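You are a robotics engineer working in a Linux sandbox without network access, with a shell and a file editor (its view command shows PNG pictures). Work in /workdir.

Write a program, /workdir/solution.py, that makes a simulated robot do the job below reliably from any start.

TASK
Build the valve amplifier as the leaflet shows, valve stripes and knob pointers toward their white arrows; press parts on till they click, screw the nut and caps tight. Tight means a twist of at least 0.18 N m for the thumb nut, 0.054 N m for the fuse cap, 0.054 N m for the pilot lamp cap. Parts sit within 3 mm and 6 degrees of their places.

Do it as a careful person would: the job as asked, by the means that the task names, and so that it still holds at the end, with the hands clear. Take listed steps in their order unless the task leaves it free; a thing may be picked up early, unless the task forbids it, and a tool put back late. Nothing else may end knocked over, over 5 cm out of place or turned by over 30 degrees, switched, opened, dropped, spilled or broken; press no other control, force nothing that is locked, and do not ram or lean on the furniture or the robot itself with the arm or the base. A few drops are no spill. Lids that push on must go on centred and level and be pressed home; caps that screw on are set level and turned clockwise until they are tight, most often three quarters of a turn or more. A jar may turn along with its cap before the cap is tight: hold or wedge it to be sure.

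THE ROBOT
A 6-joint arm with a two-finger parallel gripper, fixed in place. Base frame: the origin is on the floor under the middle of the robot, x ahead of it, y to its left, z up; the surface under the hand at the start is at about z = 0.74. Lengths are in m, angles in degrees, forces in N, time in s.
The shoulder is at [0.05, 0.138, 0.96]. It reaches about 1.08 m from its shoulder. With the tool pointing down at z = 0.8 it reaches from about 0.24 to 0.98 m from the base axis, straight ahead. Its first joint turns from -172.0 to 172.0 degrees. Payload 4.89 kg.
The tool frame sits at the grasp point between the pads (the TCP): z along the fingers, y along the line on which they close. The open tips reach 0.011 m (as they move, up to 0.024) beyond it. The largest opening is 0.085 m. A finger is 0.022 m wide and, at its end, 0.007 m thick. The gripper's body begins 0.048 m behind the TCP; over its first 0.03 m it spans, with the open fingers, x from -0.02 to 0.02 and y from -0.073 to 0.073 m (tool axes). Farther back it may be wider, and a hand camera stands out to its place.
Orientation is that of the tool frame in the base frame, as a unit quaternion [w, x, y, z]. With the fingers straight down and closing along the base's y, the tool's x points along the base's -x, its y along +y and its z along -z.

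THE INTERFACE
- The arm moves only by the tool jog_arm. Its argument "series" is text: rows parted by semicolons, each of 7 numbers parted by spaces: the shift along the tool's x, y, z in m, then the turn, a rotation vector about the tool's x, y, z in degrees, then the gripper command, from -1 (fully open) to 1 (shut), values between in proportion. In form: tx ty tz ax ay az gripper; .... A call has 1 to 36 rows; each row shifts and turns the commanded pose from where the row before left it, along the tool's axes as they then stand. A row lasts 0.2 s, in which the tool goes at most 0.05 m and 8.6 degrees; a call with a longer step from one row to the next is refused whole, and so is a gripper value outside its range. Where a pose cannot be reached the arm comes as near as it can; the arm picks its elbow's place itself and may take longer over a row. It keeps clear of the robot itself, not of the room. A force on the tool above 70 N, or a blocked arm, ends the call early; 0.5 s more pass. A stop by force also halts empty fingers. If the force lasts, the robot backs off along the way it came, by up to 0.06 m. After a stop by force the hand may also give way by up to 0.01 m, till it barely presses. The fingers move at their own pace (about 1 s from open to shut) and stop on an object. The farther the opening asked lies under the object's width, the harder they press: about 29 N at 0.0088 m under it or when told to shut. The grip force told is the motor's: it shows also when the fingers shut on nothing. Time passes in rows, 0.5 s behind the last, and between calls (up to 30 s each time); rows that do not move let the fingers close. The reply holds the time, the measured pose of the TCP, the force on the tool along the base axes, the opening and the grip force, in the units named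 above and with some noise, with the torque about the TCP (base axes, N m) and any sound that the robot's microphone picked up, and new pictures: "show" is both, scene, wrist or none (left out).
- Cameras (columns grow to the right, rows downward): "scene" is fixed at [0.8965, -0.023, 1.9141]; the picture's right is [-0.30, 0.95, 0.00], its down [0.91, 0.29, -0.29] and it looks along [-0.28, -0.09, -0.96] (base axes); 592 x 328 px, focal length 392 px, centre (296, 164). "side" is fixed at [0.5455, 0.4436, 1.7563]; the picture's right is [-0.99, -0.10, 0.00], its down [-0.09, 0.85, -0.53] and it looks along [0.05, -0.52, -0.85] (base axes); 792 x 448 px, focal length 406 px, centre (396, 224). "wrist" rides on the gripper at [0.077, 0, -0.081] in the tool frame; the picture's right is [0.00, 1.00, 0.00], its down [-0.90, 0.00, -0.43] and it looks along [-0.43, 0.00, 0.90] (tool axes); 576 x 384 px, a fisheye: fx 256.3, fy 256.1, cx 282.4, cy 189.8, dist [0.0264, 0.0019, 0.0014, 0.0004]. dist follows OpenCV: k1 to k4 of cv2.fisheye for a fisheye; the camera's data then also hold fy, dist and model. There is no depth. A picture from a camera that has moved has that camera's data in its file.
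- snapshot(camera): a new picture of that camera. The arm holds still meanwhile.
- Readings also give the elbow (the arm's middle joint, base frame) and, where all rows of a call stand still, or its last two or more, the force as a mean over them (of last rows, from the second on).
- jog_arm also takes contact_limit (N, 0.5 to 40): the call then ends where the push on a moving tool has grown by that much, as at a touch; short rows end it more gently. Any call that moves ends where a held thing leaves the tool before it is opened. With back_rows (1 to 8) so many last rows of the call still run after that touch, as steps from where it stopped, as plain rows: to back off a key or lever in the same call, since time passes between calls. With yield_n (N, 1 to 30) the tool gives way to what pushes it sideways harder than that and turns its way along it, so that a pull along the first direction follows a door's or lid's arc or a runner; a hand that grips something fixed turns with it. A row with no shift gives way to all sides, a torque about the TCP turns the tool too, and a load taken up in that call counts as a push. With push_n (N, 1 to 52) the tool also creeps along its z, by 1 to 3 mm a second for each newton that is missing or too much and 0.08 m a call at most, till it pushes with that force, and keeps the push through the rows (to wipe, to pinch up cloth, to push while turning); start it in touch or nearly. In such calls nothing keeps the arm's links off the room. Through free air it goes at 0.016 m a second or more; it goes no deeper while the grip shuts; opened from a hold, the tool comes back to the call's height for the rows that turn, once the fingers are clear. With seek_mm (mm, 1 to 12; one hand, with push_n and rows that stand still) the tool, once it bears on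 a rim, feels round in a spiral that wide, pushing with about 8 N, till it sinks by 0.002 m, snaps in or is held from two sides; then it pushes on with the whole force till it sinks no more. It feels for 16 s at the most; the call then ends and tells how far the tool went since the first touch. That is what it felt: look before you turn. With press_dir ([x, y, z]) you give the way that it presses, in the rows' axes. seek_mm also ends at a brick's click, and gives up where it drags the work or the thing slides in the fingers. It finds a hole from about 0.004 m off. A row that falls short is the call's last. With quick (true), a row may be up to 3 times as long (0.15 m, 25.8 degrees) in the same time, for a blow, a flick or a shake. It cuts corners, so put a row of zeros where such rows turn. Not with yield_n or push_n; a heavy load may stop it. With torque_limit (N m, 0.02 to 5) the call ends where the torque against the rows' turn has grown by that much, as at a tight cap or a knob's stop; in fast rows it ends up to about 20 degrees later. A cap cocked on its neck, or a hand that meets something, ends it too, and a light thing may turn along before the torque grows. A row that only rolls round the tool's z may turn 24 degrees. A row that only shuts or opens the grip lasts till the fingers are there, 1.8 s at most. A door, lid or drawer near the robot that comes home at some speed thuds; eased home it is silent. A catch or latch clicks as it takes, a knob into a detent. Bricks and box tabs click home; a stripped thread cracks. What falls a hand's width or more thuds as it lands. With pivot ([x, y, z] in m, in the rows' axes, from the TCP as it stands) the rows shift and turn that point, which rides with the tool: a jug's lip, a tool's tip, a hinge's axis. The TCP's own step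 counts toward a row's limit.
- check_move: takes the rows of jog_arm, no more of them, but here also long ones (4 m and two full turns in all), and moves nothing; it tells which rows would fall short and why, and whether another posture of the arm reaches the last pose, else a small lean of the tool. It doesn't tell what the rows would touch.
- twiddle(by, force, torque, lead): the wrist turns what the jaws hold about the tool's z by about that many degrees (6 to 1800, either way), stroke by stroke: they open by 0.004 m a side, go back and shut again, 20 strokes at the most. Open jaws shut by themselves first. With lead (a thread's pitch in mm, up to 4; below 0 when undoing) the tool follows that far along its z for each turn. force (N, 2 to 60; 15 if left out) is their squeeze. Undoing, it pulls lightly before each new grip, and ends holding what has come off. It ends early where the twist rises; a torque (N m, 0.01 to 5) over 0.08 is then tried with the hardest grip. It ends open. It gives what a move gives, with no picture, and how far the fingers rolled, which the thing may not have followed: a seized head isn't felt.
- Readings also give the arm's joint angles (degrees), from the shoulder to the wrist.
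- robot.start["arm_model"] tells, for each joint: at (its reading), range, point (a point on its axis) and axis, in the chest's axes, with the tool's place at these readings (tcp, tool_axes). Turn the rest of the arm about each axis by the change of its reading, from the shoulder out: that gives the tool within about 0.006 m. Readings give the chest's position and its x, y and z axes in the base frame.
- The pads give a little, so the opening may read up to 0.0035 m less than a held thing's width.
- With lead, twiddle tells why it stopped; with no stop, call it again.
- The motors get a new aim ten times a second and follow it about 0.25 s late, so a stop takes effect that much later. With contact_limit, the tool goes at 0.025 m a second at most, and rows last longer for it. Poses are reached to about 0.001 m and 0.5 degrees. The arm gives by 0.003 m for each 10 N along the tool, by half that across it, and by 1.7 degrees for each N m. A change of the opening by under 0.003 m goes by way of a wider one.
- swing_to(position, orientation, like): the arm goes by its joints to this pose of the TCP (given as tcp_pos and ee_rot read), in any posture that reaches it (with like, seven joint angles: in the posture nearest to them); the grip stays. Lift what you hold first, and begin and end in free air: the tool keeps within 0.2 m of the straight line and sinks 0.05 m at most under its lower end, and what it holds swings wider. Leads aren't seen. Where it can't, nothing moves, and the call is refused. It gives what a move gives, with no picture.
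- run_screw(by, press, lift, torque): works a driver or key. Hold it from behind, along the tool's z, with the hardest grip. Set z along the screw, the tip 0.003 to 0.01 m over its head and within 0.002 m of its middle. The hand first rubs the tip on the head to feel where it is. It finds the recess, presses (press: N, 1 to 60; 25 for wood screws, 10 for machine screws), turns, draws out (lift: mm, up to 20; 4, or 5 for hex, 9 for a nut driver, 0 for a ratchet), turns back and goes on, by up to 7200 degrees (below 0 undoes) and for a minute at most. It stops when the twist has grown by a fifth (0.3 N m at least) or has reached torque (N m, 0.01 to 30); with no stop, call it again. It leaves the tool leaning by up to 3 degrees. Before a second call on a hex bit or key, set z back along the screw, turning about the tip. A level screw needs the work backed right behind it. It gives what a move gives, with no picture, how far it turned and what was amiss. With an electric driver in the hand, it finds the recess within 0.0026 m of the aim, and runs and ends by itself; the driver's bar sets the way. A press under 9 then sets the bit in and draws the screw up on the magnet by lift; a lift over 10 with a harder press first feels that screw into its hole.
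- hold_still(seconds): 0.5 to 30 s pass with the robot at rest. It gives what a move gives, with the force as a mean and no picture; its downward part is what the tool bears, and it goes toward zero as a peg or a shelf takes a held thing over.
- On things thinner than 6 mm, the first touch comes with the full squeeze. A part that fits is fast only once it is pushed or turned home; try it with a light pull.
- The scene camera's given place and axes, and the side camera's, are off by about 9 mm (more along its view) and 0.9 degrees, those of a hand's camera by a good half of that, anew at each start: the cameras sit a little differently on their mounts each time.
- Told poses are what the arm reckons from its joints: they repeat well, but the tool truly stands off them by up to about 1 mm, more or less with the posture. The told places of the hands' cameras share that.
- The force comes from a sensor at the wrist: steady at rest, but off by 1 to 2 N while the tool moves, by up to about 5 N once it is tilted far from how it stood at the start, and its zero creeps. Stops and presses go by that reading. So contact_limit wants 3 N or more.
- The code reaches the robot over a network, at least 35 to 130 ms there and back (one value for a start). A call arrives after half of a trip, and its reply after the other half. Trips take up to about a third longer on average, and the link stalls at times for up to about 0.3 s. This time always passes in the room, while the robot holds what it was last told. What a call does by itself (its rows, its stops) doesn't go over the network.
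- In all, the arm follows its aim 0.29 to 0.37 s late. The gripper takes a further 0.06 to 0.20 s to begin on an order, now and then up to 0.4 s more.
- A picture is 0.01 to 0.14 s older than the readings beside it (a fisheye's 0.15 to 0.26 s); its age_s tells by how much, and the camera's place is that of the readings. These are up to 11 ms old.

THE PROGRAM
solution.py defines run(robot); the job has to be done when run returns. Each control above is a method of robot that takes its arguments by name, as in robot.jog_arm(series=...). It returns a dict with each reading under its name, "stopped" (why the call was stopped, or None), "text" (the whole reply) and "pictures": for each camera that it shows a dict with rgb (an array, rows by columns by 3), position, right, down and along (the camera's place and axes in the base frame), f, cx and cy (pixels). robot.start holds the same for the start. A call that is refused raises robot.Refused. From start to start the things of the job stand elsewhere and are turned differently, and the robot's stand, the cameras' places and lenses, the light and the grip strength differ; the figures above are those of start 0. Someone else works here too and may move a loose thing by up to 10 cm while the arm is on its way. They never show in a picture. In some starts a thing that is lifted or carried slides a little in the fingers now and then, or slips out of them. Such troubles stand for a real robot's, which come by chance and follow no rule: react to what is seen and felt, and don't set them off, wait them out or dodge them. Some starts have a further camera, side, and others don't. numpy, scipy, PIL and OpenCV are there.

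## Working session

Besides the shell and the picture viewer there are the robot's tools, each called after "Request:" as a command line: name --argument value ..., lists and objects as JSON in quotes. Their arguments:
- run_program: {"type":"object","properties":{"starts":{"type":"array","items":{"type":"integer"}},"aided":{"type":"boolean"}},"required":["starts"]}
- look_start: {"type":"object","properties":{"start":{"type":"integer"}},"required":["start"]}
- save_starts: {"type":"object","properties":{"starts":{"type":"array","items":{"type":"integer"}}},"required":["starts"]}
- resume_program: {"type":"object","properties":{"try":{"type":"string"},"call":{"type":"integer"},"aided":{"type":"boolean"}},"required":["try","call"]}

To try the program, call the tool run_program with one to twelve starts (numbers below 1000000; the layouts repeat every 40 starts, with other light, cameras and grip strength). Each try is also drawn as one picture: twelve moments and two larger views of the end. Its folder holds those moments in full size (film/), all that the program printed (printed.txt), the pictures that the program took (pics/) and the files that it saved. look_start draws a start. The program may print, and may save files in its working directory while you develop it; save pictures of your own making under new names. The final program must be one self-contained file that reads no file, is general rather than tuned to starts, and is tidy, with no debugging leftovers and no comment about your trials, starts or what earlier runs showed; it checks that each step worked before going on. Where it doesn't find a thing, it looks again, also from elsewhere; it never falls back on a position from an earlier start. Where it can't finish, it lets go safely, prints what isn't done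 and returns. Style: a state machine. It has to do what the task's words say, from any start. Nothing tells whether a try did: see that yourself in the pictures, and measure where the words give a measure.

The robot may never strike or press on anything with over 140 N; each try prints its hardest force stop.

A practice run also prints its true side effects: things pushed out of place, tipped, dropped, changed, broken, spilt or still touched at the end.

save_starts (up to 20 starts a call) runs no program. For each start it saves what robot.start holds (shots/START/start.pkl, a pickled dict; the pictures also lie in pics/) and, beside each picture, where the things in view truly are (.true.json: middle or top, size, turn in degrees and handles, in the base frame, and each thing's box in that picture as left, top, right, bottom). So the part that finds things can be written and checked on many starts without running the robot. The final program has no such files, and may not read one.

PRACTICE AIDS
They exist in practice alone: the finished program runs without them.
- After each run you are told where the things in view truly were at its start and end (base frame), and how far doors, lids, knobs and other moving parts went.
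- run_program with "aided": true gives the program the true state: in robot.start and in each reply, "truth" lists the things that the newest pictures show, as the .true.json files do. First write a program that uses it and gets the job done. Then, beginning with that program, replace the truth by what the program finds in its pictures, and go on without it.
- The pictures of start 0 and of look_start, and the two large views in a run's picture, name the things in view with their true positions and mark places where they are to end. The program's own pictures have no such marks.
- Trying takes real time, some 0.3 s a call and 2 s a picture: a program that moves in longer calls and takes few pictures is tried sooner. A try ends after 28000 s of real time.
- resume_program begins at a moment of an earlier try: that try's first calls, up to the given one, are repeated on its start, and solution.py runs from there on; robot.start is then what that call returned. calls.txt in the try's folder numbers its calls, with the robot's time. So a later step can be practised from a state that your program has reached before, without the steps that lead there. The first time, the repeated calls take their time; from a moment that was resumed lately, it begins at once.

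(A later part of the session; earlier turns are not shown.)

```bash
cd /workdir; cat src/e_find.py src/k_kin.py
```

```text
# ---------------------------------------------------------------- finding things

class Plan:
    """Several views laid over each other as seen from straight above."""

    def __init__(self, views, centre=(0.62, -0.15), half=(0.55, 0.8), cell=0.005):
        self.views, self.cell = views, cell
        xs, ys = (middle + steps(size, cell) for middle, size in zip(centre, half))
        self.points = grid(xs, ys, [0.0]).reshape(len(xs), len(ys), 3)
        self.levels = {}

    def layer(self, colour, z):
        """The mean of a colour at this height, and where it was seen at all."""
        if z not in self.levels:
            points, self.levels[z] = self.points + UP * z, []
            for view in self.views:
                pixels = view.project(points)
                weight = sample(view.clear, pixels) / np.linalg.norm(points - view.at, axis=2) ** 2
                self.levels[z].append((view, pixels, weight))
        total = sum(weight for _, _, weight in self.levels[z])
        mean = sum(sample(view.colours[colour], pixels) * weight for view, pixels, weight in self.levels[z])
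        return (mean / (total + 1e-6)).astype(np.float32), total > 0.1

    def match(self, template, z, allowed=True):
        """The best pose for a template of (colour, height, points, weight), and its score from -1 to 1."""
        layers = [np.where(seen, 2 * mean - 1, 0).astype(np.float32)
                  for mean, seen in (self.layer(colour, height) for colour, height, _, _ in template)]
        size = int(max(np.linalg.norm(points, axis=1).max() for _, _, points, _ in template) / self.cell) + 1
        total = sum(abs(weight) for *_, weight in template)
        best = (None, -1.0)
        for yaw in np.arange(0.0, 360.0, 4.0):
            score = 0
            for layer, (_, _, points, weight) in zip(layers, template):
                cells = np.round(points @ turn_z(yaw).T / self.cell).astype(int) + size
                kernel = np.zeros((2 * size + 1,) * 2, np.float32)
                np.add.at(kernel, (cells[:, 0], cells[:, 1]), weight / len(points) / total)
                score = score + cv2.filter2D(layer, -1, kernel, borderType=cv2.BORDER_CONSTANT)
            score = np.where(allowed, score, -1)
            if score.max() > best[1]:
                best = Pose(self.points.reshape(-1, 3)[score.argmax()] + UP * z, wrap(yaw)), float(score.max())
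        return best


def patch(x, y, half_x, half_y):
    """Points that fill a rectangle given in millimetres."""
    return grid(x + steps(half_x, 4), y + steps(half_y, 4), [0]) * MM


def border(half, margin):
    return subdivided(sides(rectangle(half + margin)), 4 * MM)[0]


def best_run(values):
    """The stretch with the greatest sum: its start, its end and that sum."""
    sums = np.r_[0, np.cumsum(values)]
    end = int(np.argmax(sums - np.minimum.accumulate(sums)))
    start = int(np.argmin(sums[:end + 1]))
    return start, end, sums[end] - sums[start]


def find_table(views):
    """The rectangle that the mat fills best: its middle, and half its sides."""
    plan = Plan(views, cell=0.006)
    mat, seen = plan.layer("mat", TABLE)
    points, gain = plan.points[seen], mat[seen] - 0.15
    best = (-np.inf,)
    for yaw in np.arange(-45.0, 45.0, 0.5):
        cells = np.floor(points @ turn_z(yaw) / plan.cell).astype(int)[:, :2]
        origin = cells.min(0)
        shape = np.ptp(cells, axis=0) + 1
        sums = np.bincount(np.ravel_multi_index((cells - origin).T, shape), gain, shape.prod()).reshape(shape)
        y0, y1 = 0, shape[1]
        for _ in range(2):
            x0, x1, _ = best_run(sums[:, y0:y1].sum(1))
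            y0, y1, score = best_run(sums[x0:x1].sum(0))
        if score > best[0]:
            best = score, yaw, (np.array([(x0, y0), (x1, y1)]) + origin) * plan.cell
    _, yaw, (low, high) = best
    return Pose(turn_z(yaw) @ np.r_[(low + high) / 2, TABLE], yaw), (high - low) / 2


CHASSIS_OUTLINE = drawn_outline(rectangle(CHASSIS_HALF), *(circle(17, (x, y, 3.5)) * MM for x, y in SOCKETS),
                                *(circle(18.5, (x, y, 12)) * MM for x, y in CUPS))
RACK_OUTLINE = drawn_outline(rectangle(RACK_HALF))
LEAFLET_OUTLINE = drawn_outline(np.array([(-LEAFLET_HALF, 0, 0), (LEAFLET_HALF, 0, 0),
                                          (LEAFLET_HALF, LEAFLET_DEPTH, LEAFLET_HEIGHT),
                                          (-LEAFLET_HALF, LEAFLET_DEPTH, LEAFLET_HEIGHT)]))


def find_chassis(plan):
    fittings = np.vstack([patch(x, y, 8, 8) for x, y in (*SOCKETS, *CUPS, BOLT)])
    pose, score = plan.match([("teal", CHASSIS_TOP, patch(0, 0, 156, 96), 2), ("teal", CHASSIS_TOP, fittings, -1),
                              ("teal", CHASSIS_TOP, border(CHASSIS_HALF, 0.012), -1)], CHASSIS_TOP)
    return align(plan.views, CHASSIS_OUTLINE, pose, x=0.01, y=0.01, yaw=4)[0] if score > 0.3 else None


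def find_rack(plan, allowed):
    """The rack; the red-based valves tell which end is which."""
    def redness(candidate):
        points = candidate.to_world(np.vstack([circle(12, (96, y, 12), 12) for y in (-34, 34)]) * MM)
        return sum(sample(view.colours["red"] * view.clear, view.project(points)).sum() for view in plan.views)

    pose, score = plan.match([("wood", RACK_TOP, patch(0, 0, 118, 56), 2),
                              ("wood", RACK_TOP, border(RACK_HALF, 0.012), -1)], RACK_TOP, allowed)
    if score < 0.2:
        return None
    pose, _ = align(plan.views, RACK_OUTLINE, pose, x=0.01, y=0.01, yaw=4)
    return max(pose, replace(pose, yaw=wrap(pose.yaw + 180.0)), key=redness)


def find_leaflet(plan, allowed):
    template = [("print", TABLE, patch(0, -25, 200, 8), -2), ("print", TABLE, patch(0, 25, 200, 8), 1)]
    for share in (0.15, 0.5, 0.85):
        y, z = LEAFLET_DEPTH * share / MM, TABLE + LEAFLET_HEIGHT * share
        template += [("print", z, patch(0, y, 190, 4), 1.5),
                     ("print", z, np.vstack([patch(x, y, 8, 4) for x in (-235, 235)]), -1)]
    pose, score = plan.match(template, TABLE, allowed)
    return align(plan.views, LEAFLET_OUTLINE, pose, x=0.025, y=0.025, yaw=5)[0] if score > 0.3 else None


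def sight_arrows(view, chassis, span):
    """The numbers of the white arrows that show in a view, and the pixel of each one's middle."""
    pose, _ = align([view], CHASSIS_OUTLINE, chassis, x=span, y=span, yaw=100 * span)
    if span > 0.01:
        pose, _ = align([view], CHASSIS_OUTLINE, pose, x=0.007, y=0.007, z=0.016, yaw=0.6)
    window = grid(steps(6.4, 0.2), steps(6.4, 0.2), [0]).reshape(65, 65, 3) * MM
    rim = np.pad(np.zeros((59, 59), bool), 3, constant_values=True)
    red = view.rgb[..., 0].astype(np.float32)
    found = []
    for number, arrow in enumerate(ARROWS):
        points = pose.to_world(arrow + window)
        pixels = view.project(points)
        values = sample(red, pixels)
        ground = np.median(values)
        rise = values[22:43, 22:43].max() - ground
        if not view.shows(points).all() or rise < 35 or (sample(view.colours["teal"], pixels)[rim] > 0.3).mean() < 0.8:
            continue
        labels, _ = ndimage.label(values > ground + rise / 2)
        blob = labels == labels[22:43, 22:43].flat[values[22:43, 22:43].argmax()]
        if 12 < blob.sum() * 0.04 < 40 and not blob[rim].any():
            weight = np.clip(values - ground - 0.2 * rise, 0, None) * ndimage.binary_dilation(blob, iterations=5)
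            found.append((number, np.average(pixels.reshape(-1, 2), axis=0, weights=weight.ravel())))
    return found


def calibrate(views, camera, chassis):
    """Works out the camera's mount and the chassis's pose together. Gives the pose and the typical miss."""
    for span in (0.024, 0.004, 0.002):
        sights = [(view, *map(np.array, zip(*found))) for view in views
                  if (found := sight_arrows(view, chassis, span))]
        if sum(len(numbers) for _, numbers, _ in sights) < 20:
            raise Trouble("too few arrows show on the chassis")

        def misses(x):
            camera.mount = x[:6]
            arrows = Pose(x[6:9], x[9]).to_world(ARROWS)
            return np.concatenate([*((view.project(arrows[numbers]) - pixels).ravel() for view, numbers, pixels in sights),
                                   x[3:6] / 0.05, [(x[8] - CHASSIS_TOP) / MM * 3]])

        fit = least_squares(misses, np.r_[camera.mount, chassis.at, chassis.yaw], loss="soft_l1", f_scale=0.3,
                            x_scale=[MM] * 3 + [0.003] * 3 + [MM] * 3 + [0.3])
        camera.mount, chassis = fit.x[:6], Pose(fit.x[6:9], fit.x[9])
    return chassis, float(np.median(np.abs(fit.fun)))


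def relocate(view, chassis, near):
    """The chassis's pose in this view, truest round the point `near`; None if it isn't where it was."""
    found = sight_arrows(view, chassis, 0.004)
    if len(found) < 2:
        return None
    numbers, pixels = map(np.array, zip(*found))
    weights = 1 / np.hypot(1, spacing(chassis.to_world(ARROWS[numbers]), near) / 0.07)

    def pose(x):
        return Pose(chassis.at + [x[0] * MM, x[1] * MM, 0], chassis.yaw + x[2])

    def misses(x):
        return np.r_[((view.project(pose(x).to_world(ARROWS[numbers])) - pixels) * weights[:, None]).ravel(), 0.5 * x[2]]

    fit = least_squares(misses, np.zeros(3), loss="soft_l1", f_scale=0.3)
    return pose(fit.x) if np.median(np.abs(fit.fun[:-1])) < 0.6 else None


# ---------------------------------------------------------------- the arm

SHOULDER = np.array([0.06, 0.0, 0.96])
UPPER_ARM, FOREARM, WRIST_SIDE, WRIST_LINK, HAND_LENGTH = 0.425, 0.392, 0.134, 0.1, 0.242
FULL_OPENING = 0.0853


def tip_reach(opening):
    """How far the finger tips stand beyond the TCP."""
    return float(np.interp(opening, [0.021, 0.0425, 0.064, FULL_OPENING], [0.0242, 0.0224, 0.0182, 0.0111]))


def finger_boxes(opening):
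    """Lowest and highest corners of boxes round the fingers, from the TCP, with z up the hand."""
    half, tip = opening / 2 / MM, -tip_reach(opening) / MM
    right = [((-11, half, tip), (11, half + 8, tip + 19)), ((-11, half, tip + 19), (11, half + 14, tip + 38)),
             ((-14, half, tip + 38), (14, half + 31, tip + 60)), ((-20, half, 46), (20, 60 + 0.32 * half, 80))]
    return [np.sort(np.array(box) * [1, side, 1], axis=0) * MM for box in right for side in (1, -1)]


PALM_BOX = np.array([(-30, -42, 64), (30, 42, 80)]) * MM
BODY_BOXES = np.array([[(-22, -64, 80), (22, 64, 110)], [(-38, -38, 80), (38, 38, 140)],
                       [(-98, -20, 74), (-38, 20, 125)], [(38, -25, 85), (58, 25, 140)]]) * MM


@lru_cache(maxsize=64)
def hand_points(opening):
    """Points on the surface of the hand, from the TCP."""
    points = []
    for low, high in [*finger_boxes(opening), PALM_BOX, *BODY_BOXES]:
        step = 0.006 if low[2] < 0.02 else 0.014
        box = grid(*(np.linspace(a, b, 2 + int((b - a) / step)) for a, b in zip(low, high)))
        points.append(box[(np.isclose(box, low) | np.isclose(box, high)).sum(1) >= 1 + (box[:, 2] > low[2])])
    return np.vstack(points)


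@dataclass
class Posture:
    base: float
    elbow: float
    wrist: float
    roll: float
    spheres: np.ndarray


def posture(pose):
    """The elbow-up posture that reaches a tool pose with room to spare, or None."""
    tool_x, _, tool_z = pose.tool_axes.T
    hub = pose.at - HAND_LENGTH * tool_z
    radius = spacing(hub, SHOULDER)
    if radius < 0.25:
        return None
    base = heading(hub - SHOULDER) - np.degrees(np.arcsin(WRIST_SIDE / radius))
    ahead, left = along(base), along(base + 90.0)
    link = unit(np.cross(tool_z, left))
    span = hub - WRIST_LINK * link - WRIST_SIDE * left - SHOULDER
    cosine = (span @ span - UPPER_ARM ** 2 - FOREARM ** 2) / (2 * UPPER_ARM * FOREARM)
    elbow = np.degrees(np.arccos(np.clip(cosine, -1, 1)))
    wrist = np.degrees(np.arccos(tool_z @ left))
    roll = np.degrees(np.arctan2(np.cross(tool_x, link) @ tool_z, -link @ tool_x))
    if not (20 < elbow < 152 and 35 < wrist < 145 and abs(roll) < 172):
        return None
    bend = np.radians(elbow)
    upper = np.arctan2(span @ ahead, span[2]) - np.arctan2(FOREARM * np.sin(bend), UPPER_ARM + FOREARM * np.cos(bend))
    joint = SHOULDER + UPPER_ARM * (ahead * np.sin(upper) + UP * np.cos(upper))
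    end = SHOULDER + span
    capsules = [(joint + 0.02 * left, joint + 0.14 * left, 0.06), (joint, end, 0.045),
                (end - 0.015 * left, end + 0.13 * left, 0.045), (hub - 0.11 * link, hub + 0.01 * link, 0.045),
                (hub - 0.02 * tool_z, hub + 0.11 * tool_z, 0.043)]
    spheres = [np.c_[np.linspace(a, b, 2 + int(np.linalg.norm(b - a) / 0.04)),
                     np.full(2 + int(np.linalg.norm(b - a) / 0.04), r)] for a, b, r in capsules]
    return Posture(base, elbow, wrist, roll, np.vstack(spheres))


def unwound(pose):
    """The same pose, its yaw counted the way the last joint has to turn to get there."""
    joints = posture(pose)
    if joints is None:
        return pose
    near = joints.base - joints.roll
    return replace(pose, yaw=near + wrap(pose.yaw - near))


def between(start, end, step, turn=8.0):
    """Evenly spaced poses after `start`, up to and with `end`."""
    angle = abs(end.yaw - start.yaw) + abs(end.lean - start.lean)
    count = int(np.ceil(max(np.linalg.norm(end.at - start.at) / step, angle / turn, 1) - 1e-6))
    return [Pose(start.at + (end.at - start.at) * t, start.yaw + (end.yaw - start.yaw) * t,
                 start.lean + (end.lean - start.lean) * t) for t in np.arange(1, count + 1) / count]
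```

```bash
cd /workdir; cat src/l_world.py src/m_arm.py src/n_plan.py
```

```text
# ---------------------------------------------------------------- what stands where

FIXTURES = np.array([(*BOLT, 3, 50), (*LAMP_HOLDER, 13, 13), (*FUSE_HOLDER, 10.3, 24),
                     *((*at, 4, 16) for at in SHAFTS), *((*at, 18.5, 12) for at in CUPS)]) * MM


@dataclass(eq=False)
class Part:
    """A part of the kit. Its pose is that of its foot, with x toward its mark."""
    kind: Kind
    pose: Pose
    place: str = "table"
    score: float = 0.0
    certain: bool = False   # seen from close by, its kind and its mark too


def box_gap(points, pose, half):
    """How far points are from a box that stands under `pose`."""
    local = pose.to_local(points)
    return np.maximum(np.max(np.abs(local[..., :2]) - half, axis=-1), local[..., 2])


class World:
    """The table, the furniture on it, and the parts."""

    def __init__(self):
        self.table = self.table_half = self.chassis = self.rack = self.leaflet = None
        self.parts = []

    def carry_along(self, place, new):
        """Sets a new pose for the chassis or the rack; the parts on it go with it."""
        old = getattr(self, place)
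        for part in self.parts:
            if part.place == place:
                part.pose = Pose(new.to_world(old.to_local(part.pose.at)), part.pose.yaw + new.yaw - old.yaw)
        setattr(self, place, new)

    def inside_table(self, points):
        return np.min(self.table_half - np.abs(self.table.to_local(points)[..., :2]), axis=-1)

    def wall_gap(self, points):
        """Every side of the table counts as a wall, save the one at which the robot stands."""
        local, robot = (self.table.to_local(p)[..., :2] for p in (points, np.zeros(3)))
        gaps, robot_gaps = (np.concatenate([self.table_half - p, self.table_half + p], -1) for p in (local, robot))
        return np.delete(gaps, robot_gaps.argmin(), axis=-1).min(-1)

    def furniture_gap(self, points):
        gaps = [np.ones(points.shape[:-1])]
        gaps += [box_gap(points, pose, half) for pose, half in ((self.chassis, CHASSIS_HALF), (self.rack, RACK_HALF)) if pose]
        if self.leaflet:
            x, y, z = np.moveaxis(self.leaflet.to_local(points), -1, 0)
            face = (z * LEAFLET_DEPTH - y * LEAFLET_HEIGHT) / np.hypot(LEAFLET_DEPTH, LEAFLET_HEIGHT)
            gaps.append(np.max([np.abs(x) - LEAFLET_HALF, face, y - LEAFLET_DEPTH - 0.01, z - LEAFLET_HEIGHT], axis=0) - 0.004)
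        return np.min(gaps, axis=0)

    def posts(self, without=()):
        """Parts and fittings as upright cylinders: x, y, radius and top."""
        rows = [(*p.pose.at[:2], p.kind.radius, p.pose.at[2] + p.kind.height)
                for p in self.parts if p not in without and p.place != "hand"]
        if self.chassis:
            rows += [(*self.chassis.to_world([x, y, 0])[:2], r, CHASSIS_TOP + top) for x, y, r, top in FIXTURES]
        return np.array(rows).reshape(-1, 4)

    def gap(self, points, without=()):
        """How far each point is from everything but the table top."""
        posts = self.posts(without)
        to_posts = np.maximum(spacing(points[..., None, :], posts) - posts[:, 2], points[..., 2:] - posts[:, 3])
        return np.min([to_posts.min(-1, initial=1.0), self.furniture_gap(points), self.wall_gap(points) - 0.004], axis=0)

    def room(self, tool, opening, without=(), load=np.zeros((0, 3))):
        """The least gap round the arm, the hand and its load in a pose; below zero if it can't be there."""
        joints = posture(tool)
        if joints is None:
            return -1.0
        hand = tool.to_world(np.vstack([hand_points(round(opening, 3)), load]))
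        if hand[:, 2].min() < TABLE + MM:
            return -1.0
        links = self.gap(joints.spheres[:, :3]) - joints.spheres[:, 3] - 0.008
        return float(min(self.gap(hand, without).min(), links.min()))

    def in_sight(self, view, point):
        line = np.linspace(point, view.at, 60)
        return bool(view.shows(point[None])[0] and self.furniture_gap(line[1:]).min() > 0)


def examine(views, world, kind, near, span):
    """Fits an upright part near this point in the views that show it best."""
    middle = near + UP * kind.height * 0.7
    views = sorted((view for view in views if world.in_sight(view, middle)), key=lambda view: -view.scale(middle))[:3]
    pose, score = align(views, part_outline(kind), Pose(near), x=span, y=span)
    return Part(kind, pose, score=score * float(ramp(colour_share(views, kind, pose), -0.2, 0.5)))


def find_loose(views, world, kinds, centre, half):
    """All that looks like one of these kinds standing on the table, the likeliest first."""
    plan = Plan(views, centre, half, cell=0.004)
    free = (world.inside_table(plan.points) > 0.008) & (world.furniture_gap(plan.points + UP * (TABLE + 0.01)) > 0)
    found = []
    for kind in kinds:
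        cues = [(kind.colour, 0.012, 0.6 * kind.radius)]
        if kind is CAPACITOR:
            cues = [(kind.colour, 0.028, kind.radius)]
        if kind is SHIELD:
            cues = [(kind.colour, kind.height, 0.012), ("hollow", kind.height, 0.005)]
        for colour, height, size in cues:
            share = plan.layer(colour, TABLE + height)[0]
            response = blur(share, size / plan.cell) - blur(share, 2.5 * size / plan.cell)
            peaks = (response == ndimage.maximum_filter(response, 7)) & (response > 0.06) & free
            points = plan.points[peaks][np.argsort(-response[peaks])][:12]
            found += [examine(views, world, kind, point + UP * TABLE, 0.008 + 0.15 * kind.height) for point in points]
    kept = []
    for part in sorted(found, key=lambda part: -part.score):
        if all(spacing(part.pose.at, other.pose.at) > part.kind.radius + other.kind.radius for other in kept):
            kept.append(part)
    return kept


def refresh(views, world, centre, half):
    """Brings the list of loose parts up to date with these views. Gives the doubtful finds."""
    for part in [part for part in world.parts if part.place == "table"]:
        middle = part.pose.at + UP * part.kind.height / 2
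        showing = [view for view in views if world.in_sight(view, middle)]
        if showing and all(sample(view.colours["mat"], view.project(circle(0.005, middle))).mean() > 0.8 for view in showing) \
                and examine(showing, world, part.kind, part.pose.at, 0.005).score < 0.3:
            world.parts.remove(part)
    doubtful = []
    for found in find_loose(views, world, LOOSE, centre, half):
        same = [part for part in world.parts if part.place == "table"
                and spacing(part.pose.at, found.pose.at) < part.kind.radius + found.kind.radius]
        if found.score < 0.43:
            doubtful += [] if same else [found]
        elif not same:
            world.parts.append(found)
        elif same[0].kind.colour == found.kind.colour and spacing(same[0].pose.at, found.pose.at) > 0.004:
            same[0].pose, same[0].score, same[0].certain = found.pose, found.score, False
    return doubtful


class Arm:
    """Sends rows to the robot and keeps track of the pose that they command."""

    def __init__(self, robot):
        self.robot = robot
        self.reply = robot.start
        self.opening = FULL_OPENING
        self.sounds = []
        self.resync()

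    @property
    def at(self):
        return np.array(self.reply["tcp_pos"], float)

    @property
    def axes(self):
        w, x, y, z = self.reply["ee_rot"]
        return Rotation.from_quat([x, y, z, w]).as_matrix()

    @property
    def width(self):
        return self.reply["gripper_width"]

    @property
    def force(self):
        return np.array(self.reply.get("mean force", self.reply["force"]), float)

    @property
    def measured(self):
        joints, axes = self.reply["joint angles"], self.axes
        near = joints[0] - joints[-1]
        yaw = near + wrap(heading(axes[:, 1]) - 90.0 - near)
        return Pose(self.at, yaw, float(np.degrees(np.arctan2(axes[2, 0], -axes[2, 2]))))

    def resync(self):
        """Takes the measured pose for the commanded one."""
        self.pose, self.aim_axes = self.measured, self.axes

    def call(self, control, **arguments):
        self.reply = getattr(self.robot, control)(**arguments)
        if self.reply.get("heard"):
            self.sounds.append(str(self.reply["heard"]))

    def send(self, rows, **options):
        grip = float(np.clip(1 - 2 * self.opening / FULL_OPENING, -1, 1))
        series = ";".join(" ".join(f"{value:.6f}" for value in (*row, grip)) for row in rows)
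        self.call("jog_arm", series=series, **options)

    def follow(self, poses, rest=0, **options):
        """Goes through the poses, one to a row. Tells whether it got to the end."""
        poses = list(poses)
        poses += [poses[-1] if poses else self.pose] * rest
        calls = -(-len(poses) // 36)
        for index, chunk in enumerate(np.array_split(np.arange(len(poses)), calls)):
            rows = []
            for pose in (poses[i] for i in chunk):
                turn = Rotation.from_matrix(self.aim_axes.T @ pose.tool_axes).as_rotvec(degrees=True)
                rows.append([*(pose.at - self.pose.at) @ self.aim_axes, *turn])
                self.pose, self.aim_axes = pose, pose.tool_axes
            self.send(rows, **{k: v for k, v in options.items() if k != "show" or index == calls - 1})
            skew = Rotation.from_matrix(self.aim_axes.T @ self.axes).magnitude()
            if self.reply["stopped"] or np.linalg.norm(self.at - self.pose.at) > 0.008 or skew > 0.05:
                self.resync()
                return False
        return True

    def move(self, pose, step=0.045, **options):
        return self.follow(between(self.pose, pose, step, turn=7.5), **options)

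    def grip(self, opening):
        self.opening = float(np.clip(opening, 0, FULL_OPENING))
        self.send([[0] * 6])

    def picture(self):
        self.send([[0] * 6] * 2, show="wrist")
        return self.reply["pictures"]["wrist"]


# ---------------------------------------------------------------- planning

@dataclass(frozen=True)
class Grasp:
    pose: Pose
    opening: float
    direct: bool   # the part can go to its place in this grip


def grip_pose(kind, foot, yaw, lean=0.0):
    """The tool's pose for gripping an upright part."""
    slant = np.sin(np.radians(lean))
    tips = max(kind.tips, min(kind.tips, 5) + 11 * abs(slant))
    ends = Pose(foot + UP * tips * MM - along(yaw) * 6 * MM * slant, yaw, lean)
    return replace(ends, at=ends.to_world(UP * tip_reach(kind.width * MM)))


def holding(part_in_tool, part):
    """The tool's pose that brings a held part into the pose `part`; the held part's pose has x along the tool's."""
    turned = Pose(np.zeros(3), part.yaw, part.lean - part_in_tool.lean)
    return turned.shifted(part.at - turned.to_world(part_in_tool.at))


def release_opening(kind):
    return (kind.width + 9) * MM


def placing_cost(world, step, tool):
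    """How awkward it is to fit a step's part with the tool ending in this pose; infinite if it can't be done."""
    under = [part for part in world.parts if spacing(part.pose.at, tool.at) < 0.015]
    turns = (0.0, -100.0, -50.0, 50.0, 100.0) if step.fastening == "screw" else (0.0,)
    room = min(world.room(replace(tool, yaw=tool.yaw + turn), release_opening(step.kind), under) for turn in turns)
    if room < 0.002 or posture(tool.raised(0.08)) is None:
        return np.inf
    x, y, _ = tool.to_local(world.chassis.to_world(ARROWS)).T
    arrows = np.sum((x > -0.11) & (x < np.where(np.abs(y) > 0.045, 0.05, -0.015)) & (np.abs(y) < 0.17))
    return 3 * ramp(room, 0.012, 0.002) + 3 * ramp(arrows, 4, 1) + 2 * ramp(abs(posture(tool).roll), 120, 170)


def seat_point(world, step, height=None):
    return world.chassis.to_world(np.array([*step.spot, step.seat if height is None else height]) * MM)


def plan_grasp(world, part, step, now):
    """The best grip on a part: upright and fit for its place if that can be had, else any that is free."""
    kind = part.kind
    for lean in (0.0, 12.0, 22.0, 32.0, 42.0, 52.0):
        best, least = None, np.inf
        for yaw, sign in itertools.product(now.yaw + steps(175.0, 7.0), (1, -1) if 0 < lean < 25 else (1,)):
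            pose = grip_pose(kind, part.pose.at, yaw, sign * lean)
            joints = posture(pose)
            if joints is None or posture(above(pose, part)) is None:
                continue
            pose = unwound(pose)
            for play in (0.008, 0.004):
                opening = kind.width * MM + 2 * play
                room = world.room(pose, opening, [part])
                if room > 0.002 and world.room(above(pose, part), opening) > 0.002:
                    break
            else:
                continue
            cost = 4 * ramp(room, 0.012, 0.002) + (play < 0.008) + abs(pose.yaw - now.yaw) / 150
            cost += ramp(abs(joints.roll), 140, 170) + (sign < 0)
            direct = lean == 0
            if direct and kind.mark and (part.certain or kind.mark == "stripe"):
                turned = yaw + world.chassis.yaw + step.facing - part.pose.yaw
                placing = placing_cost(world, step, grip_pose(kind, seat_point(world, step), turned))
                direct = placing < np.inf
                cost += min(placing, 20)
            if kind.mark == "stripe":
                cost += 12 * ramp(abs(wrap(yaw + 180 - part.pose.yaw)), 15, 75)
            if cost < least:
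                best, least = Grasp(pose, opening, direct), cost
        if best:
            return best
    return None


def above(grip, part):
    """Where the hand waits over a part, its tips clear of all that may stand round it."""
    return grip.at_height(max(part.pose.at[2] + part.kind.height + 0.012, TABLE + 0.078) + 0.024)


def plan_route(world, start, goal, opening, load):
    """Legs of poses from start to goal: up, across, and down; lower and shorter ways first."""
    home = along(np.clip((heading(start.at) + heading(goal.at)) / 2, -45, 15)) * 0.56
    low = max(start.at[2], goal.at[2])
    heights = [low, *(z for z in np.arange(0.88, 1.17, 0.04) if z > low + 0.015)]
    for inward, height in sorted(itertools.product((0.0, 0.25, 0.6, 1.0), heights), key=lambda way: way[1] + 0.2 * way[0]):
        ends = [pose.at_height(height) for pose in (start, goal)]
        turns = [pose.shifted((home - pose.at) * [inward, inward, 0]) for pose in ends]
        corners = [start, ends[0], *turns, ends[1], goal]
        if any(posture(pose) is None for pose in ends):
            continue
        tight = min(0.008, *(world.room(pose, opening, load=load) for pose in ends))
        if tight > 0 and all(world.room(pose, opening, load=load) >
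                             np.clip(0.3 * min(spacing(pose.at, end.at) for end in ends), 0.7 * tight, 0.025)
                             for a, b in zip(corners[1:4], corners[2:5]) for pose in between(a, b, 0.015)):
            return corners
    return None


def vantage(world, point, side=0.0):
    """A free pose from which the camera sees a point well, if there is one."""
    for back, height, swing in itertools.product((0.04, 0.14, 0.24, 0.34), (0.99, 1.07), (0.0, 30.0, -30.0)):
        yaw = heading(point) + side + swing
        slant = np.degrees(np.arctan2(back + 0.077, height + 0.081 - point[2]))
        pose = Pose(point - along(yaw) * back, yaw, min(0.0, 22.0 - slant)).at_height(height)
        if world.room(pose, FULL_OPENING) > 0.025:
            return pose
    return None
```

```bash
cd /workdir; cat src/p_job.py; cat dev/trace.py dev/lib.py
```

```text
# ---------------------------------------------------------------- the job

class Job:
    """The state machine. Each state is a method that gives the state to follow."""

    def __init__(self, robot):
        self.arm, self.camera, self.world = Arm(robot), Camera(), World()
        self.todo = list(STEPS)
        self.survey_views, self.doubtful, self.bare = [], [], None
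        self.part = self.grasp = None
        self.held = None   # the held part's pose from the tool
        self.tries = Counter()

    def run(self):
        state = self.survey
        while state:
            try:
                state = state()
            except Trouble as trouble:
                print(f"{self.step.kind.name}: {trouble}")
                state = self.recover

    @property
    def step(self):
        return self.todo[0]

    def attempt(self, what, limit):
        """Counts a try at something in this step, and tells whether it is still allowed."""
        self.tries[what] += 1
        return self.tries[what] <= limit

    # ------------------------------------------------------------ moving and looking

    def look(self):
        return View(self.arm.picture(), self.camera, self.arm.measured, self.arm.width)

    @property
    def load(self):
        if not self.held:
            return np.zeros((0, 3))
        kind = self.part.kind
        return self.held.to_world(np.vstack([circle(kind.radius, UP * z, 10) for z in (0, kind.height / 2)]))

    def travel(self, goal):
        width = self.part.kind.width * MM if self.held else self.arm.opening
        corners = plan_route(self.world, self.arm.pose, unwound(goal), width, self.load)
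        if corners is None:
            raise Trouble("there is no free way")
        poses = []
        for start, end in zip(corners, corners[1:]):
            if np.linalg.norm(end.at - start.at) > 1e-4 or abs(end.yaw - start.yaw) + abs(end.lean - start.lean) > 0.05:
                poses += between(start, end, 0.03 if self.held else 0.045, turn=7.0) + [end]
        if not self.arm.follow(poses, rest=1):
            raise Trouble(f"the arm did not get there ({self.arm.reply['stopped']})")

    def rise(self, height):
        if not self.arm.move(self.arm.pose.raised(height), step=0.012, rest=1):
            raise Trouble(f"the hand did not come up ({self.arm.reply['stopped']})")

    def feel_down(self, depth, step=0.002):
        """Lowers the tool until it meets something. Tells whether it went all the way."""
        return self.arm.move(self.arm.pose.raised(-depth), step=step, rest=1, contact_limit=6)

    def let_go(self):
        self.arm.grip(release_opening(self.part.kind))
        self.arm.resync()
        self.held = None

    # ------------------------------------------------------------ getting to know the table

    def survey(self):
        """Looks over the table from high up; each pose is checked against the walls seen so far."""
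        self.arm.opening = FULL_OPENING
        self.arm.move(self.arm.pose.at_height(1.15))
        self.survey_views = []
        for azimuth, lean in ((-8, 0), (-40, 0), (-40, -30), (-8, -30), (24, -30), (24, 0)):
            pose = Pose(along(azimuth) * (0.6 if lean else 0.5) + UP * 1.15, azimuth, lean)
            if self.survey_views and self.world.room(pose, FULL_OPENING) < 0.01:
                continue
            self.arm.move(unwound(pose))
            self.survey_views.append(self.look())
            if len(self.survey_views) <= 2:
                self.camera.mat = mat_tint(self.survey_views[0])
                self.world.table, self.world.table_half = find_table(self.survey_views)
        self.read_furniture()
        return self.calibrate

    def read_furniture(self):
        world, plan = self.world, Plan(self.survey_views)
        world.table, world.table_half = find_table(self.survey_views)
        on_table = world.inside_table(plan.points) > 0.04
        world.chassis = world.chassis or find_chassis(plan)
        world.rack, world.leaflet = find_rack(plan, on_table), find_leaflet(plan, on_table)
        if not (world.chassis and world.rack and world.leaflet):
            raise Trouble("the chassis, the rack or the leaflet does not show")
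        mat, seen = plan.layer("mat", TABLE)
        self.bare = plan.points[(blur(mat * seen, 5) > 0.93) & on_table][::5] + UP * TABLE

    def calibrate(self):
        """Learns how the camera sits on the hand, from views of the chassis on all sides."""
        chassis = self.world.chassis
        views = [view for view in self.survey_views if spacing(view.at, chassis.at) < 0.35]
        base = posture(Pose(chassis.at)).base
        for height, turns in ((0.98, (135, 45, -45, -135)), (0.885, (-135, -45, 45, 135))):
            for turn in turns:
                poses = (Pose(chassis.at + along(base + turn) * shift, base + turn).at_height(height) for shift in (0.03, 0.0, -0.04))
                pose = next((pose for pose in poses if self.world.room(pose, FULL_OPENING) > 0.02), None)
                if pose:
                    self.travel(pose)
                    views.append(self.look())
        self.world.chassis, miss = calibrate(views, self.camera, chassis)
        if miss > 0.4:
            raise Trouble("the views of the chassis do not agree")
        self.camera.doubt = 3
        return self.take_stock

    def take_stock(self):
        self.read_furniture()
        world = self.world
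        world.parts = [Part(kind, Pose(world.rack.to_world(np.array(slot) * MM), world.rack.yaw - 90), "rack", 1.0)
                       for kind, slot in RACK_SLOTS]
        self.doubtful = refresh(self.survey_views, world, (0.62, -0.25), (0.55, 0.7))
        return self.choose

    # ------------------------------------------------------------ fetching a part

    def choose(self):
        """Picks the part for the next step. A knob and a cap of one colour may be mistaken from afar."""
        if not self.todo:
            return self.finish
        kind = self.step.kind
        free = [part for part in self.world.parts if part.place in ("table", "rack")]
        parts = [part for part in free if part.kind is kind]
        parts = parts or [part for part in free if part.kind is TWINS.get(kind) and not part.certain]
        if not parts:
            return self.search
        self.part = max(parts, key=lambda part: (part.certain, round(part.score, 1), -np.hypot(*part.pose.at[:2])))
        return self.approach

    def search(self):
        """Looks for a missing part: first where something like it showed, then all over the table."""
        if not self.attempt("search", 24):
            return self.finish
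        hints = [part for part in self.doubtful if part.kind.colour == self.step.kind.colour and part.score > 0.24]
        if hints:
            self.doubtful.remove(hints[0])
            point = hints[0].pose.at
        else:
            polar = grid((0.55, 0.75, 0.95), (-62, -47, -32, -17, -2, 15))
            points = along(polar[:, 1]) * polar[:, :1] + UP * TABLE
            points = points[self.world.inside_table(points) > -0.05]
            self.tries["sweep"] += 1
            point = points[self.tries["sweep"] % len(points)]
        pose = vantage(self.world, point, 40.0 * (self.tries["search"] % 3 - 1))
        if pose:
            self.arm.opening = FULL_OPENING
            self.travel(pose)
            refresh([self.look()], self.world, point[:2], (0.25, 0.25))
        return self.choose

    def approach(self):
        """Goes over the part and looks at it and at what stands round it."""
        if not self.attempt("approach", 14):
            return self.finish
        part, arm = self.part, self.arm
        grasp = plan_grasp(self.world, part, self.step, arm.pose)
        if grasp is None:
            self.world.parts.remove(part)
            self.doubtful.insert(0, part)
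            raise Trouble("there is no room to grip it")
        arm.opening = max(grasp.opening, 0.04)
        self.travel(above(grasp.pose, part))
        view = self.look()
        if not (self.inspect_racked if part.place == "rack" else self.inspect_loose)(view):
            return self.choose
        self.grasp = plan_grasp(self.world, part, self.step, arm.pose)
        if self.grasp is None or spacing(self.grasp.pose.at, arm.at) > 0.012 \
                or abs(self.grasp.pose.yaw - arm.pose.yaw) + abs(self.grasp.pose.lean - arm.pose.lean) > 30:
            return self.approach
        return self.pick

    def inspect_loose(self, view):
        """Measures the chosen part from close by. Tells whether it is there and is the right one."""
        part, world = self.part, self.world
        refresh([view], world, part.pose.at[:2], (0.16, 0.16))
        if part not in world.parts:
            return False
        seen = examine([view], world, part.kind, part.pose.at, 0.006)
        if part.kind in TWINS:
            knob, cap = sorted((part.kind, TWINS[part.kind]), key=lambda kind: not kind.mark)
            seen = examine([view], world, knob, part.pose.at, 0.006)
            if read_mark(view, knob, seen.pose)[1] < 0.12:
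                seen = examine([view], world, cap, part.pose.at, 0.006)
        if seen.score < 0.33:
            world.parts.remove(part)
            return False
        part.kind, part.pose, part.score, part.certain = seen.kind, seen.pose, seen.score, True
        if part.kind.mark:
            part.pose = replace(part.pose, yaw=read_mark(view, part.kind, part.pose)[0])
        return part.kind is self.step.kind

    def inspect_racked(self, view):
        part, world = self.part, self.world
        rack, score = align([view], RACK_OUTLINE, world.rack, x=0.004, y=0.004, yaw=1.5)
        if score < 0.35:
            self.find_again("rack")
            return False
        world.carry_along("rack", rack)
        pose, score = align([view], part_outline(part.kind), Pose(part.pose.at), x=0.002, y=0.002, pull=0.05)
        if score < 0.3:
            part.place = "lost"
            return False
        part.pose, part.certain = replace(pose, yaw=part.pose.yaw), True
        if part.kind.mark:
            yaw, contrast = read_mark(view, part.kind, pose)
            if contrast > 0.2:
                part.pose = replace(pose, yaw=yaw)
        return True

    def find_again(self, place):
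        """Looks from higher up for the chassis or the rack, which is not where it was."""
        point = getattr(self.world, place).at
        for side in (0.0, 60.0, -60.0):
            pose = vantage(self.world, point, side)
            if pose is None:
                continue
            self.travel(pose.at_height(1.1))
            plan = Plan([self.look()], point[:2], (0.32, 0.32))
            found = find_chassis(plan) if place == "chassis" else find_rack(plan, self.world.inside_table(plan.points) > 0.04)
            if found:
                return self.world.carry_along(place, found)
        raise Trouble(f"the {place} does not show")

    def pick(self):
        part, arm, grasp = self.part, self.arm, self.grasp
        arm.opening = grasp.opening
        arm.move(above(grasp.pose, part), step=0.01, rest=2)
        if not self.feel_down(arm.pose.at[2] - grasp.pose.at[2], step=0.005):
            raise Trouble("the fingers met something on the way down")
        arm.grip(max(part.kind.width * MM - 0.014, 0))
        if abs(arm.width - part.kind.width * MM) > 0.004:
            raise Trouble("the fingers did not close on it")
        tool = arm.measured
        self.held = Pose(tool.to_local(part.pose.at) * [1, 0, 1], 0.0, -tool.lean)
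        self.spin, self.origin = part.pose.yaw - tool.yaw, part.place
        part.place = "hand"
        self.rise(0.03)
        return self.aim if grasp.direct else self.set_down

    def set_down(self):
        """Stands the part on a free patch of the table, where it can be gripped afresh."""
        part, world = self.part, self.world
        radius = np.hypot(*self.bare[:, :2].T)
        spots = self.bare[(radius > 0.42) & (radius < 0.78)]
        cost = spacing(spots, self.arm.at) + 5 * ramp(world.gap(spots + UP * 0.005), 0.085, 0.03) \
            + ramp(world.wall_gap(spots), 0.2, 0.1) + ramp(world.inside_table(spots), 0.1, 0.05)
        for spot, turn in itertools.product(spots[np.argsort(cost)][:400:10], (0.0, 45.0, -45.0, 90.0, -90.0)):
            tool = holding(self.held, Pose(spot, self.arm.pose.yaw + turn))
            if world.room(tool.raised(0.002), release_opening(part.kind)) > 0.01 and posture(tool.raised(0.08)):
                break
        else:
            raise Trouble("there is no free patch on the table")
        self.travel(tool.raised(0.08))
        self.feel_down(0.068, step=0.005)
        self.feel_down(0.03)
        self.let_go()
        part.pose, part.place, part.certain = Pose(spot), "table", False
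        self.rise(0.05)
        return self.approach

    # ------------------------------------------------------------ fitting it

    @property
    def foot_height(self):
        """Of the held part, in millimetres above the plate."""
        return (self.arm.measured.to_world(self.held.at)[2] - self.world.chassis.at[2]) / MM

    def tool_for(self, height, yaw):
        """The tool's pose that has the held part over its place. A mark decides the yaw."""
        step = self.step
        if step.kind.mark:
            yaw += wrap(self.world.chassis.yaw + step.facing - self.spin - yaw)
        return holding(self.held, Pose(seat_point(self.world, step, height), yaw))

    def measure_held(self, view):
        """Finds how the part sits in the fingers now. Tells whether it showed."""
        kind, tool = self.part.kind, view.tool
        if kind in (BULB, FUSE):
            return True
        outline = part_outline(kind)
        expected = Pose(tool.to_world(self.held.at), tool.yaw, tool.lean + self.held.lean)
        pose, score = align([view], outline, expected, x=0.002, y=0.001, pull=0.03)
        slid, better = align([view], outline, replace(expected, at=pose.at), x=0.012, z=0.012, lean=10, pull=0.03)
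        if better > score + 0.1:
            pose, score = slid, better
        if score < 0.3:
            return False
        self.held = Pose(tool.to_local(pose.at), 0.0, pose.lean - tool.lean)
        if kind.mark:
            yaw, contrast = read_mark(view, kind, pose)
            if contrast < 0.1:
                return False
            self.spin = yaw - tool.yaw
        return True

    def aim(self):
        """Holds the part just over its place, and measures both in one picture."""
        if not self.attempt("aim", 12):
            return self.finish
        step, world, arm = self.step, self.world, self.arm
        yaws = [arm.pose.yaw] if step.kind.mark else arm.pose.yaw + steps(180.0, 15.0)
        costs = [placing_cost(world, step, tool) + abs(unwound(tool).yaw - arm.pose.yaw) / 150
                 for tool in (self.tool_for(step.seat, yaw) for yaw in yaws)]
        if min(costs) == np.inf:
            return self.set_down
        self.travel(self.tool_for(max(step.entry + 14, 26), yaws[np.argmin(costs)]))
        view = self.look()
        self.check_grip()
        chassis = relocate(view, world.chassis, seat_point(world, step))
        if chassis is None:
            self.find_again("chassis")
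            return self.aim
        world.carry_along("chassis", chassis)
        if not self.measure_held(view):
            raise Trouble("it does not show well in the fingers")
        goal = self.tool_for(step.entry, arm.pose.yaw)
        far = spacing(goal.at, arm.at) > 0.004 or abs(goal.yaw - arm.pose.yaw) + abs(goal.lean - arm.pose.lean) > 8
        return self.aim if far else self.insert

    def check_grip(self):
        if abs(self.arm.width - self.part.kind.width * MM) > 0.004:
            raise Trouble("it is not in the fingers as it was")

    def sink_to(self, height, short):
        """Lowers the part to a height, feeling round for the hole where it sticks more than `short` above."""
        for attempt in range(4):
            self.feel_down((self.foot_height - height) * MM)
            self.check_grip()
            if self.foot_height < height + short:
                return
            if attempt % 2 == 0:
                self.arm.send([[0] * 6] * 3, push_n=8, seek_mm=3 + attempt)
                self.arm.resync()
        raise Trouble("it does not go in")

    def insert(self):
        step, arm = self.step, self.arm
        arm.sounds.clear()
        arm.move(self.tool_for(step.entry + 12, arm.pose.yaw), step=0.004, rest=1)
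        arm.move(self.tool_for(step.entry + 4, arm.pose.yaw), step=0.004, rest=1, contact_limit=6)
        if step.kind.mark:
            self.sink_to(step.seat + 6, 2)
            self.true_up()
        self.sink_to(step.seat - 4, 6.5 - min(step.kind.tips, 0))
        return {"click": self.press, "screw": self.screw}.get(step.fastening, self.release)

    def true_up(self):
        """Turns the part, started on its fitting, till its mark points at the arrow."""
        for _ in range(3):
            if not self.measure_held(self.look()):
                raise Trouble("it does not show well in the fingers")
            error = wrap(self.world.chassis.yaw + self.step.facing - self.spin - self.arm.measured.yaw)
            if abs(error) < 2:
                return
            self.arm.move(replace(self.arm.pose, yaw=self.arm.pose.yaw + error), rest=1)
        raise Trouble("its mark does not come to the arrow")

    def press(self):
        start = self.arm.pose
        for depth in (0.004, 0.008):
            self.arm.move(start.raised(-depth), step=0.0015, rest=2)
            if any("snap" in sound for sound in self.arm.sounds):
                break
        else:
            self.arm.move(start, step=0.003)
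            raise Trouble("it did not click")
        self.arm.move(start, step=0.003)
        return self.release

    def screw(self):
        step, arm = self.step, self.arm
        turned = 0.0
        for _ in range(6):
            arm.call("twiddle", by=1080, force=15, torque=step.torque, lead=step.pitch)
            arm.resync()
            arm.opening = arm.width
            turned += arm.reply.get("fingers rolled", 0.0)
            if "torque asked" in (arm.reply["stopped"] or ""):
                return self.release
        raise Trouble("it does not come tight")

    def release(self):
        part, step = self.part, self.step
        self.let_go()
        part.pose = Pose(seat_point(self.world, step, step.seat - step.travel), self.world.chassis.yaw + step.facing)
        part.place = "chassis"
        self.rise(max(part.kind.height - part.kind.tips * MM + 0.012, 0.035))
        return self.check

    def check(self):
        part = self.part
        view = self.look()
        chassis = relocate(view, self.world.chassis, part.pose.at)
        if chassis:
            self.world.carry_along("chassis", chassis)
        pose, score = align([view], part_outline(part.kind), Pose(part.pose.at, view.tool.yaw), y=0.001, z=0.008)
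        self.todo.pop(0)
        self.tries.clear()
        return self.choose

    # ------------------------------------------------------------ trouble, and the end

    def recover(self):
        arm, part = self.arm, self.part
        if not self.attempt("recover", 10):
            return self.finish
        if self.bare is None or self.camera.doubt > 3:
            self.world = World()
            return self.survey
        arm.resync()
        if self.held and abs(arm.width - part.kind.width * MM) <= 0.004:
            arm.move(arm.pose.raised(0.03), step=0.005, rest=1)
            return self.aim if self.grasp.direct else self.set_down
        if self.held:
            self.held = None
            self.world.parts.remove(part)
        else:
            arm.grip(max(arm.opening, arm.width + 0.008))
            arm.resync()
        arm.move(arm.pose.raised(max(0.0, 0.95 - arm.at[2])), step=0.012, rest=1)
        return self.choose

    def finish(self):
        for step in self.todo:
            print(f"not done: {step.kind.name} at {step.spot}")
        self.arm.move(self.arm.pose.at_height(1.05), step=0.03)


def run(robot):
    Job(robot).run()


# ======== development trace
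import pickle as _pk, time as _tm, traceback as _tb
_LOG=open('trace.txt','w'); _VIEWS=[]; _ST={'s':'','job':None}
def _p(*a): print(*a,file=_LOG,flush=True)
def _f(v,s=1,n=1): return '['+' '.join(f'{x*s:.{n}f}' for x in v)+']'
_call=Arm.call
def call(self,control,**k):
    _call(self,control,**k); r=self.reply; j=_ST['job']; _ST['n']=_ST.get('n',0)+1
    if r['stopped'] or r.get('heard') or control!='jog_arm' or 'push_n' in k:
        ex={a:b for a,b in r.items() if a in('heard','fingers rolled','strokes') or 'since' in a or 'went' in a}
        _p(f"      #{_ST['n']} {control} {({a:b for a,b in k.items() if a!='series'})} F{_f(r['force'])} w{r['gripper_width']*1e3:.1f} h{j.foot_height if j and j.held and j.world.chassis else 0:.1f}",(r['stopped'] or '')[:110],ex or '')
Arm.call=call
_look=Job.look
def look(self):
    v=_look(self); pic=dict(self.arm.reply['pictures']['wrist']); pic['rgb']=cv2.imencode('.png',pic['rgb'])[1]
    P=lambda p:p and (p.at,p.yaw,p.lean)
    _VIEWS.append(dict(state=_ST['s'],n=_ST['n'],step=20-len(self.todo),pic=pic,tool=P(v.tool),opening=v.opening,held=P(self.held),part=self.part and (self.part.kind.name,P(self.part.pose),self.part.place),mount=self.camera.mount.copy(),mat=self.camera.mat,chassis=P(self.world.chassis),rack=P(self.world.rack),leaflet=P(self.world.leaflet),table=(P(self.world.table),self.world.table_half),parts=[(p.kind.name,P(p.pose),p.place) for p in self.world.parts],truth=self.arm.reply.get('truth')))
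    return v
Job.look=look
_align=align
def align(views,outline,pose,**k):
    q,s=_align(views,outline,pose,**k)
    import sys
    who=sys._getframe(1).f_code.co_name
    if who in('measure_held','check','inspect_racked'): _p(f'      {who} d{_f(pose.to_local(q.at),1e3)} yaw{q.yaw-pose.yaw:.1f} lean{q.lean-pose.lean:.1f} s{s:.2f}')
    return q,s
_mark=read_mark
def read_mark(view,kind,pose):
    a,c=_mark(view,kind,pose); _p(f'      mark {wrap(a-view.tool.yaw):.1f} c{c:.2f}'); return a,c
_rel=relocate
def relocate(view,ch,near):
    q=_rel(view,ch,near); _p('      relocate',q and f'd{_f(q.to_world(ch.to_local(near))-near,1e3)} yaw{q.yaw-ch.yaw:.2f}'); return q
def _run(self):
    _ST['job']=self; state=self.survey; t0=_tm.time()
    while state:
        _ST['s']=n=state.__name__; a=self.arm
        if n!='choose': _p(f"{20-len(self.todo)} {self.todo[0].kind.name if self.todo else ''} {n} #{_ST.get('n',0)} t{a.reply['clock']:.0f} r{_tm.time()-t0:.0f} at{_f(a.at,1,3)} y{a.pose.yaw:.0f} l{a.pose.lean:.0f} w{a.width*1e3:.1f}"+(f" h{self.foot_height:.1f} e{_f(a.at-a.pose.at,1e3)} held{_f(self.held.at,1e3)}" if self.held else '')+(f" part{_f(self.part.pose.at,1,3)} s{self.part.score:.2f}" if n in('approach','pick') else ''))
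        try: state=state()
        except Trouble as e:
            print(f'{self.step.kind.name} [{n}]: {e}'[:130]); _p('   TROUBLE',e); state=self.recover
        if n=='take_stock': _p('   stock',_f(self.camera.mount,1e3),[(p.kind.name,round(p.score,2)) for p in self.world.parts if p.place=='table'])
    print('clock',self.arm.reply['clock'],'real',round(_tm.time()-t0),'left',len(self.todo))
def run(robot):
    try: _run(Job(robot))
    finally: _pk.dump(_VIEWS,open('views.pkl','wb'))
import glob,pickle,sys,time
for _f in sorted(glob.glob('/workdir/src/*.py')): exec(compile(open(_f).read(),_f,'exec'))
def datasets(pat='runs/01[45]_*'):
    for d in sorted(glob.glob(pat)):
        try: T,L=pickle.load(open(d+'/log.pkl','rb'))
        except FileNotFoundError: continue
        T=list(T)
        for l in L:
            for t in l[5] or []:
                if not any(spacing(t['centre'],u['centre'])<0.005 for u in T): T.append(t)
        yield d,T,L
def save(n,im): cv2.imwrite('/workdir/v/'+n+'.png',np.clip(im,0,255).astype(np.uint8)[...,::-1] if im.ndim==3 else np.clip(im,0,255).astype(np.uint8))
def tile(T,n):
    T=list(T)
    while len(T)%n: T.append(T[0]*0)
    return np.vstack([np.hstack(T[i:i+n]) for i in range(0,len(T),n)])
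def views_of(L,cam=None):
    cam=cam or Camera()
    V=[View(l[1],cam,Pose(l[2],l[3],l[4]),FULL_OPENING) for l in L]
    cam.mat=mat_tint(V[3])
    return V,cam
def world_of(d,L):
    m,mat,ta,ty,half,ca,cy,ra,ry,la,ly=pickle.load(open('/workdir/dev/fixed.pkl','rb'))[d]
    V,cam=views_of(L,Camera(m,mat,4)); W=World(); W.table=Pose(ta,ty); W.table_half=half; W.chassis=Pose(ca,cy); W.rack=Pose(ra,ry); W.leaflet=Pose(la,ly)
    return V,W
```

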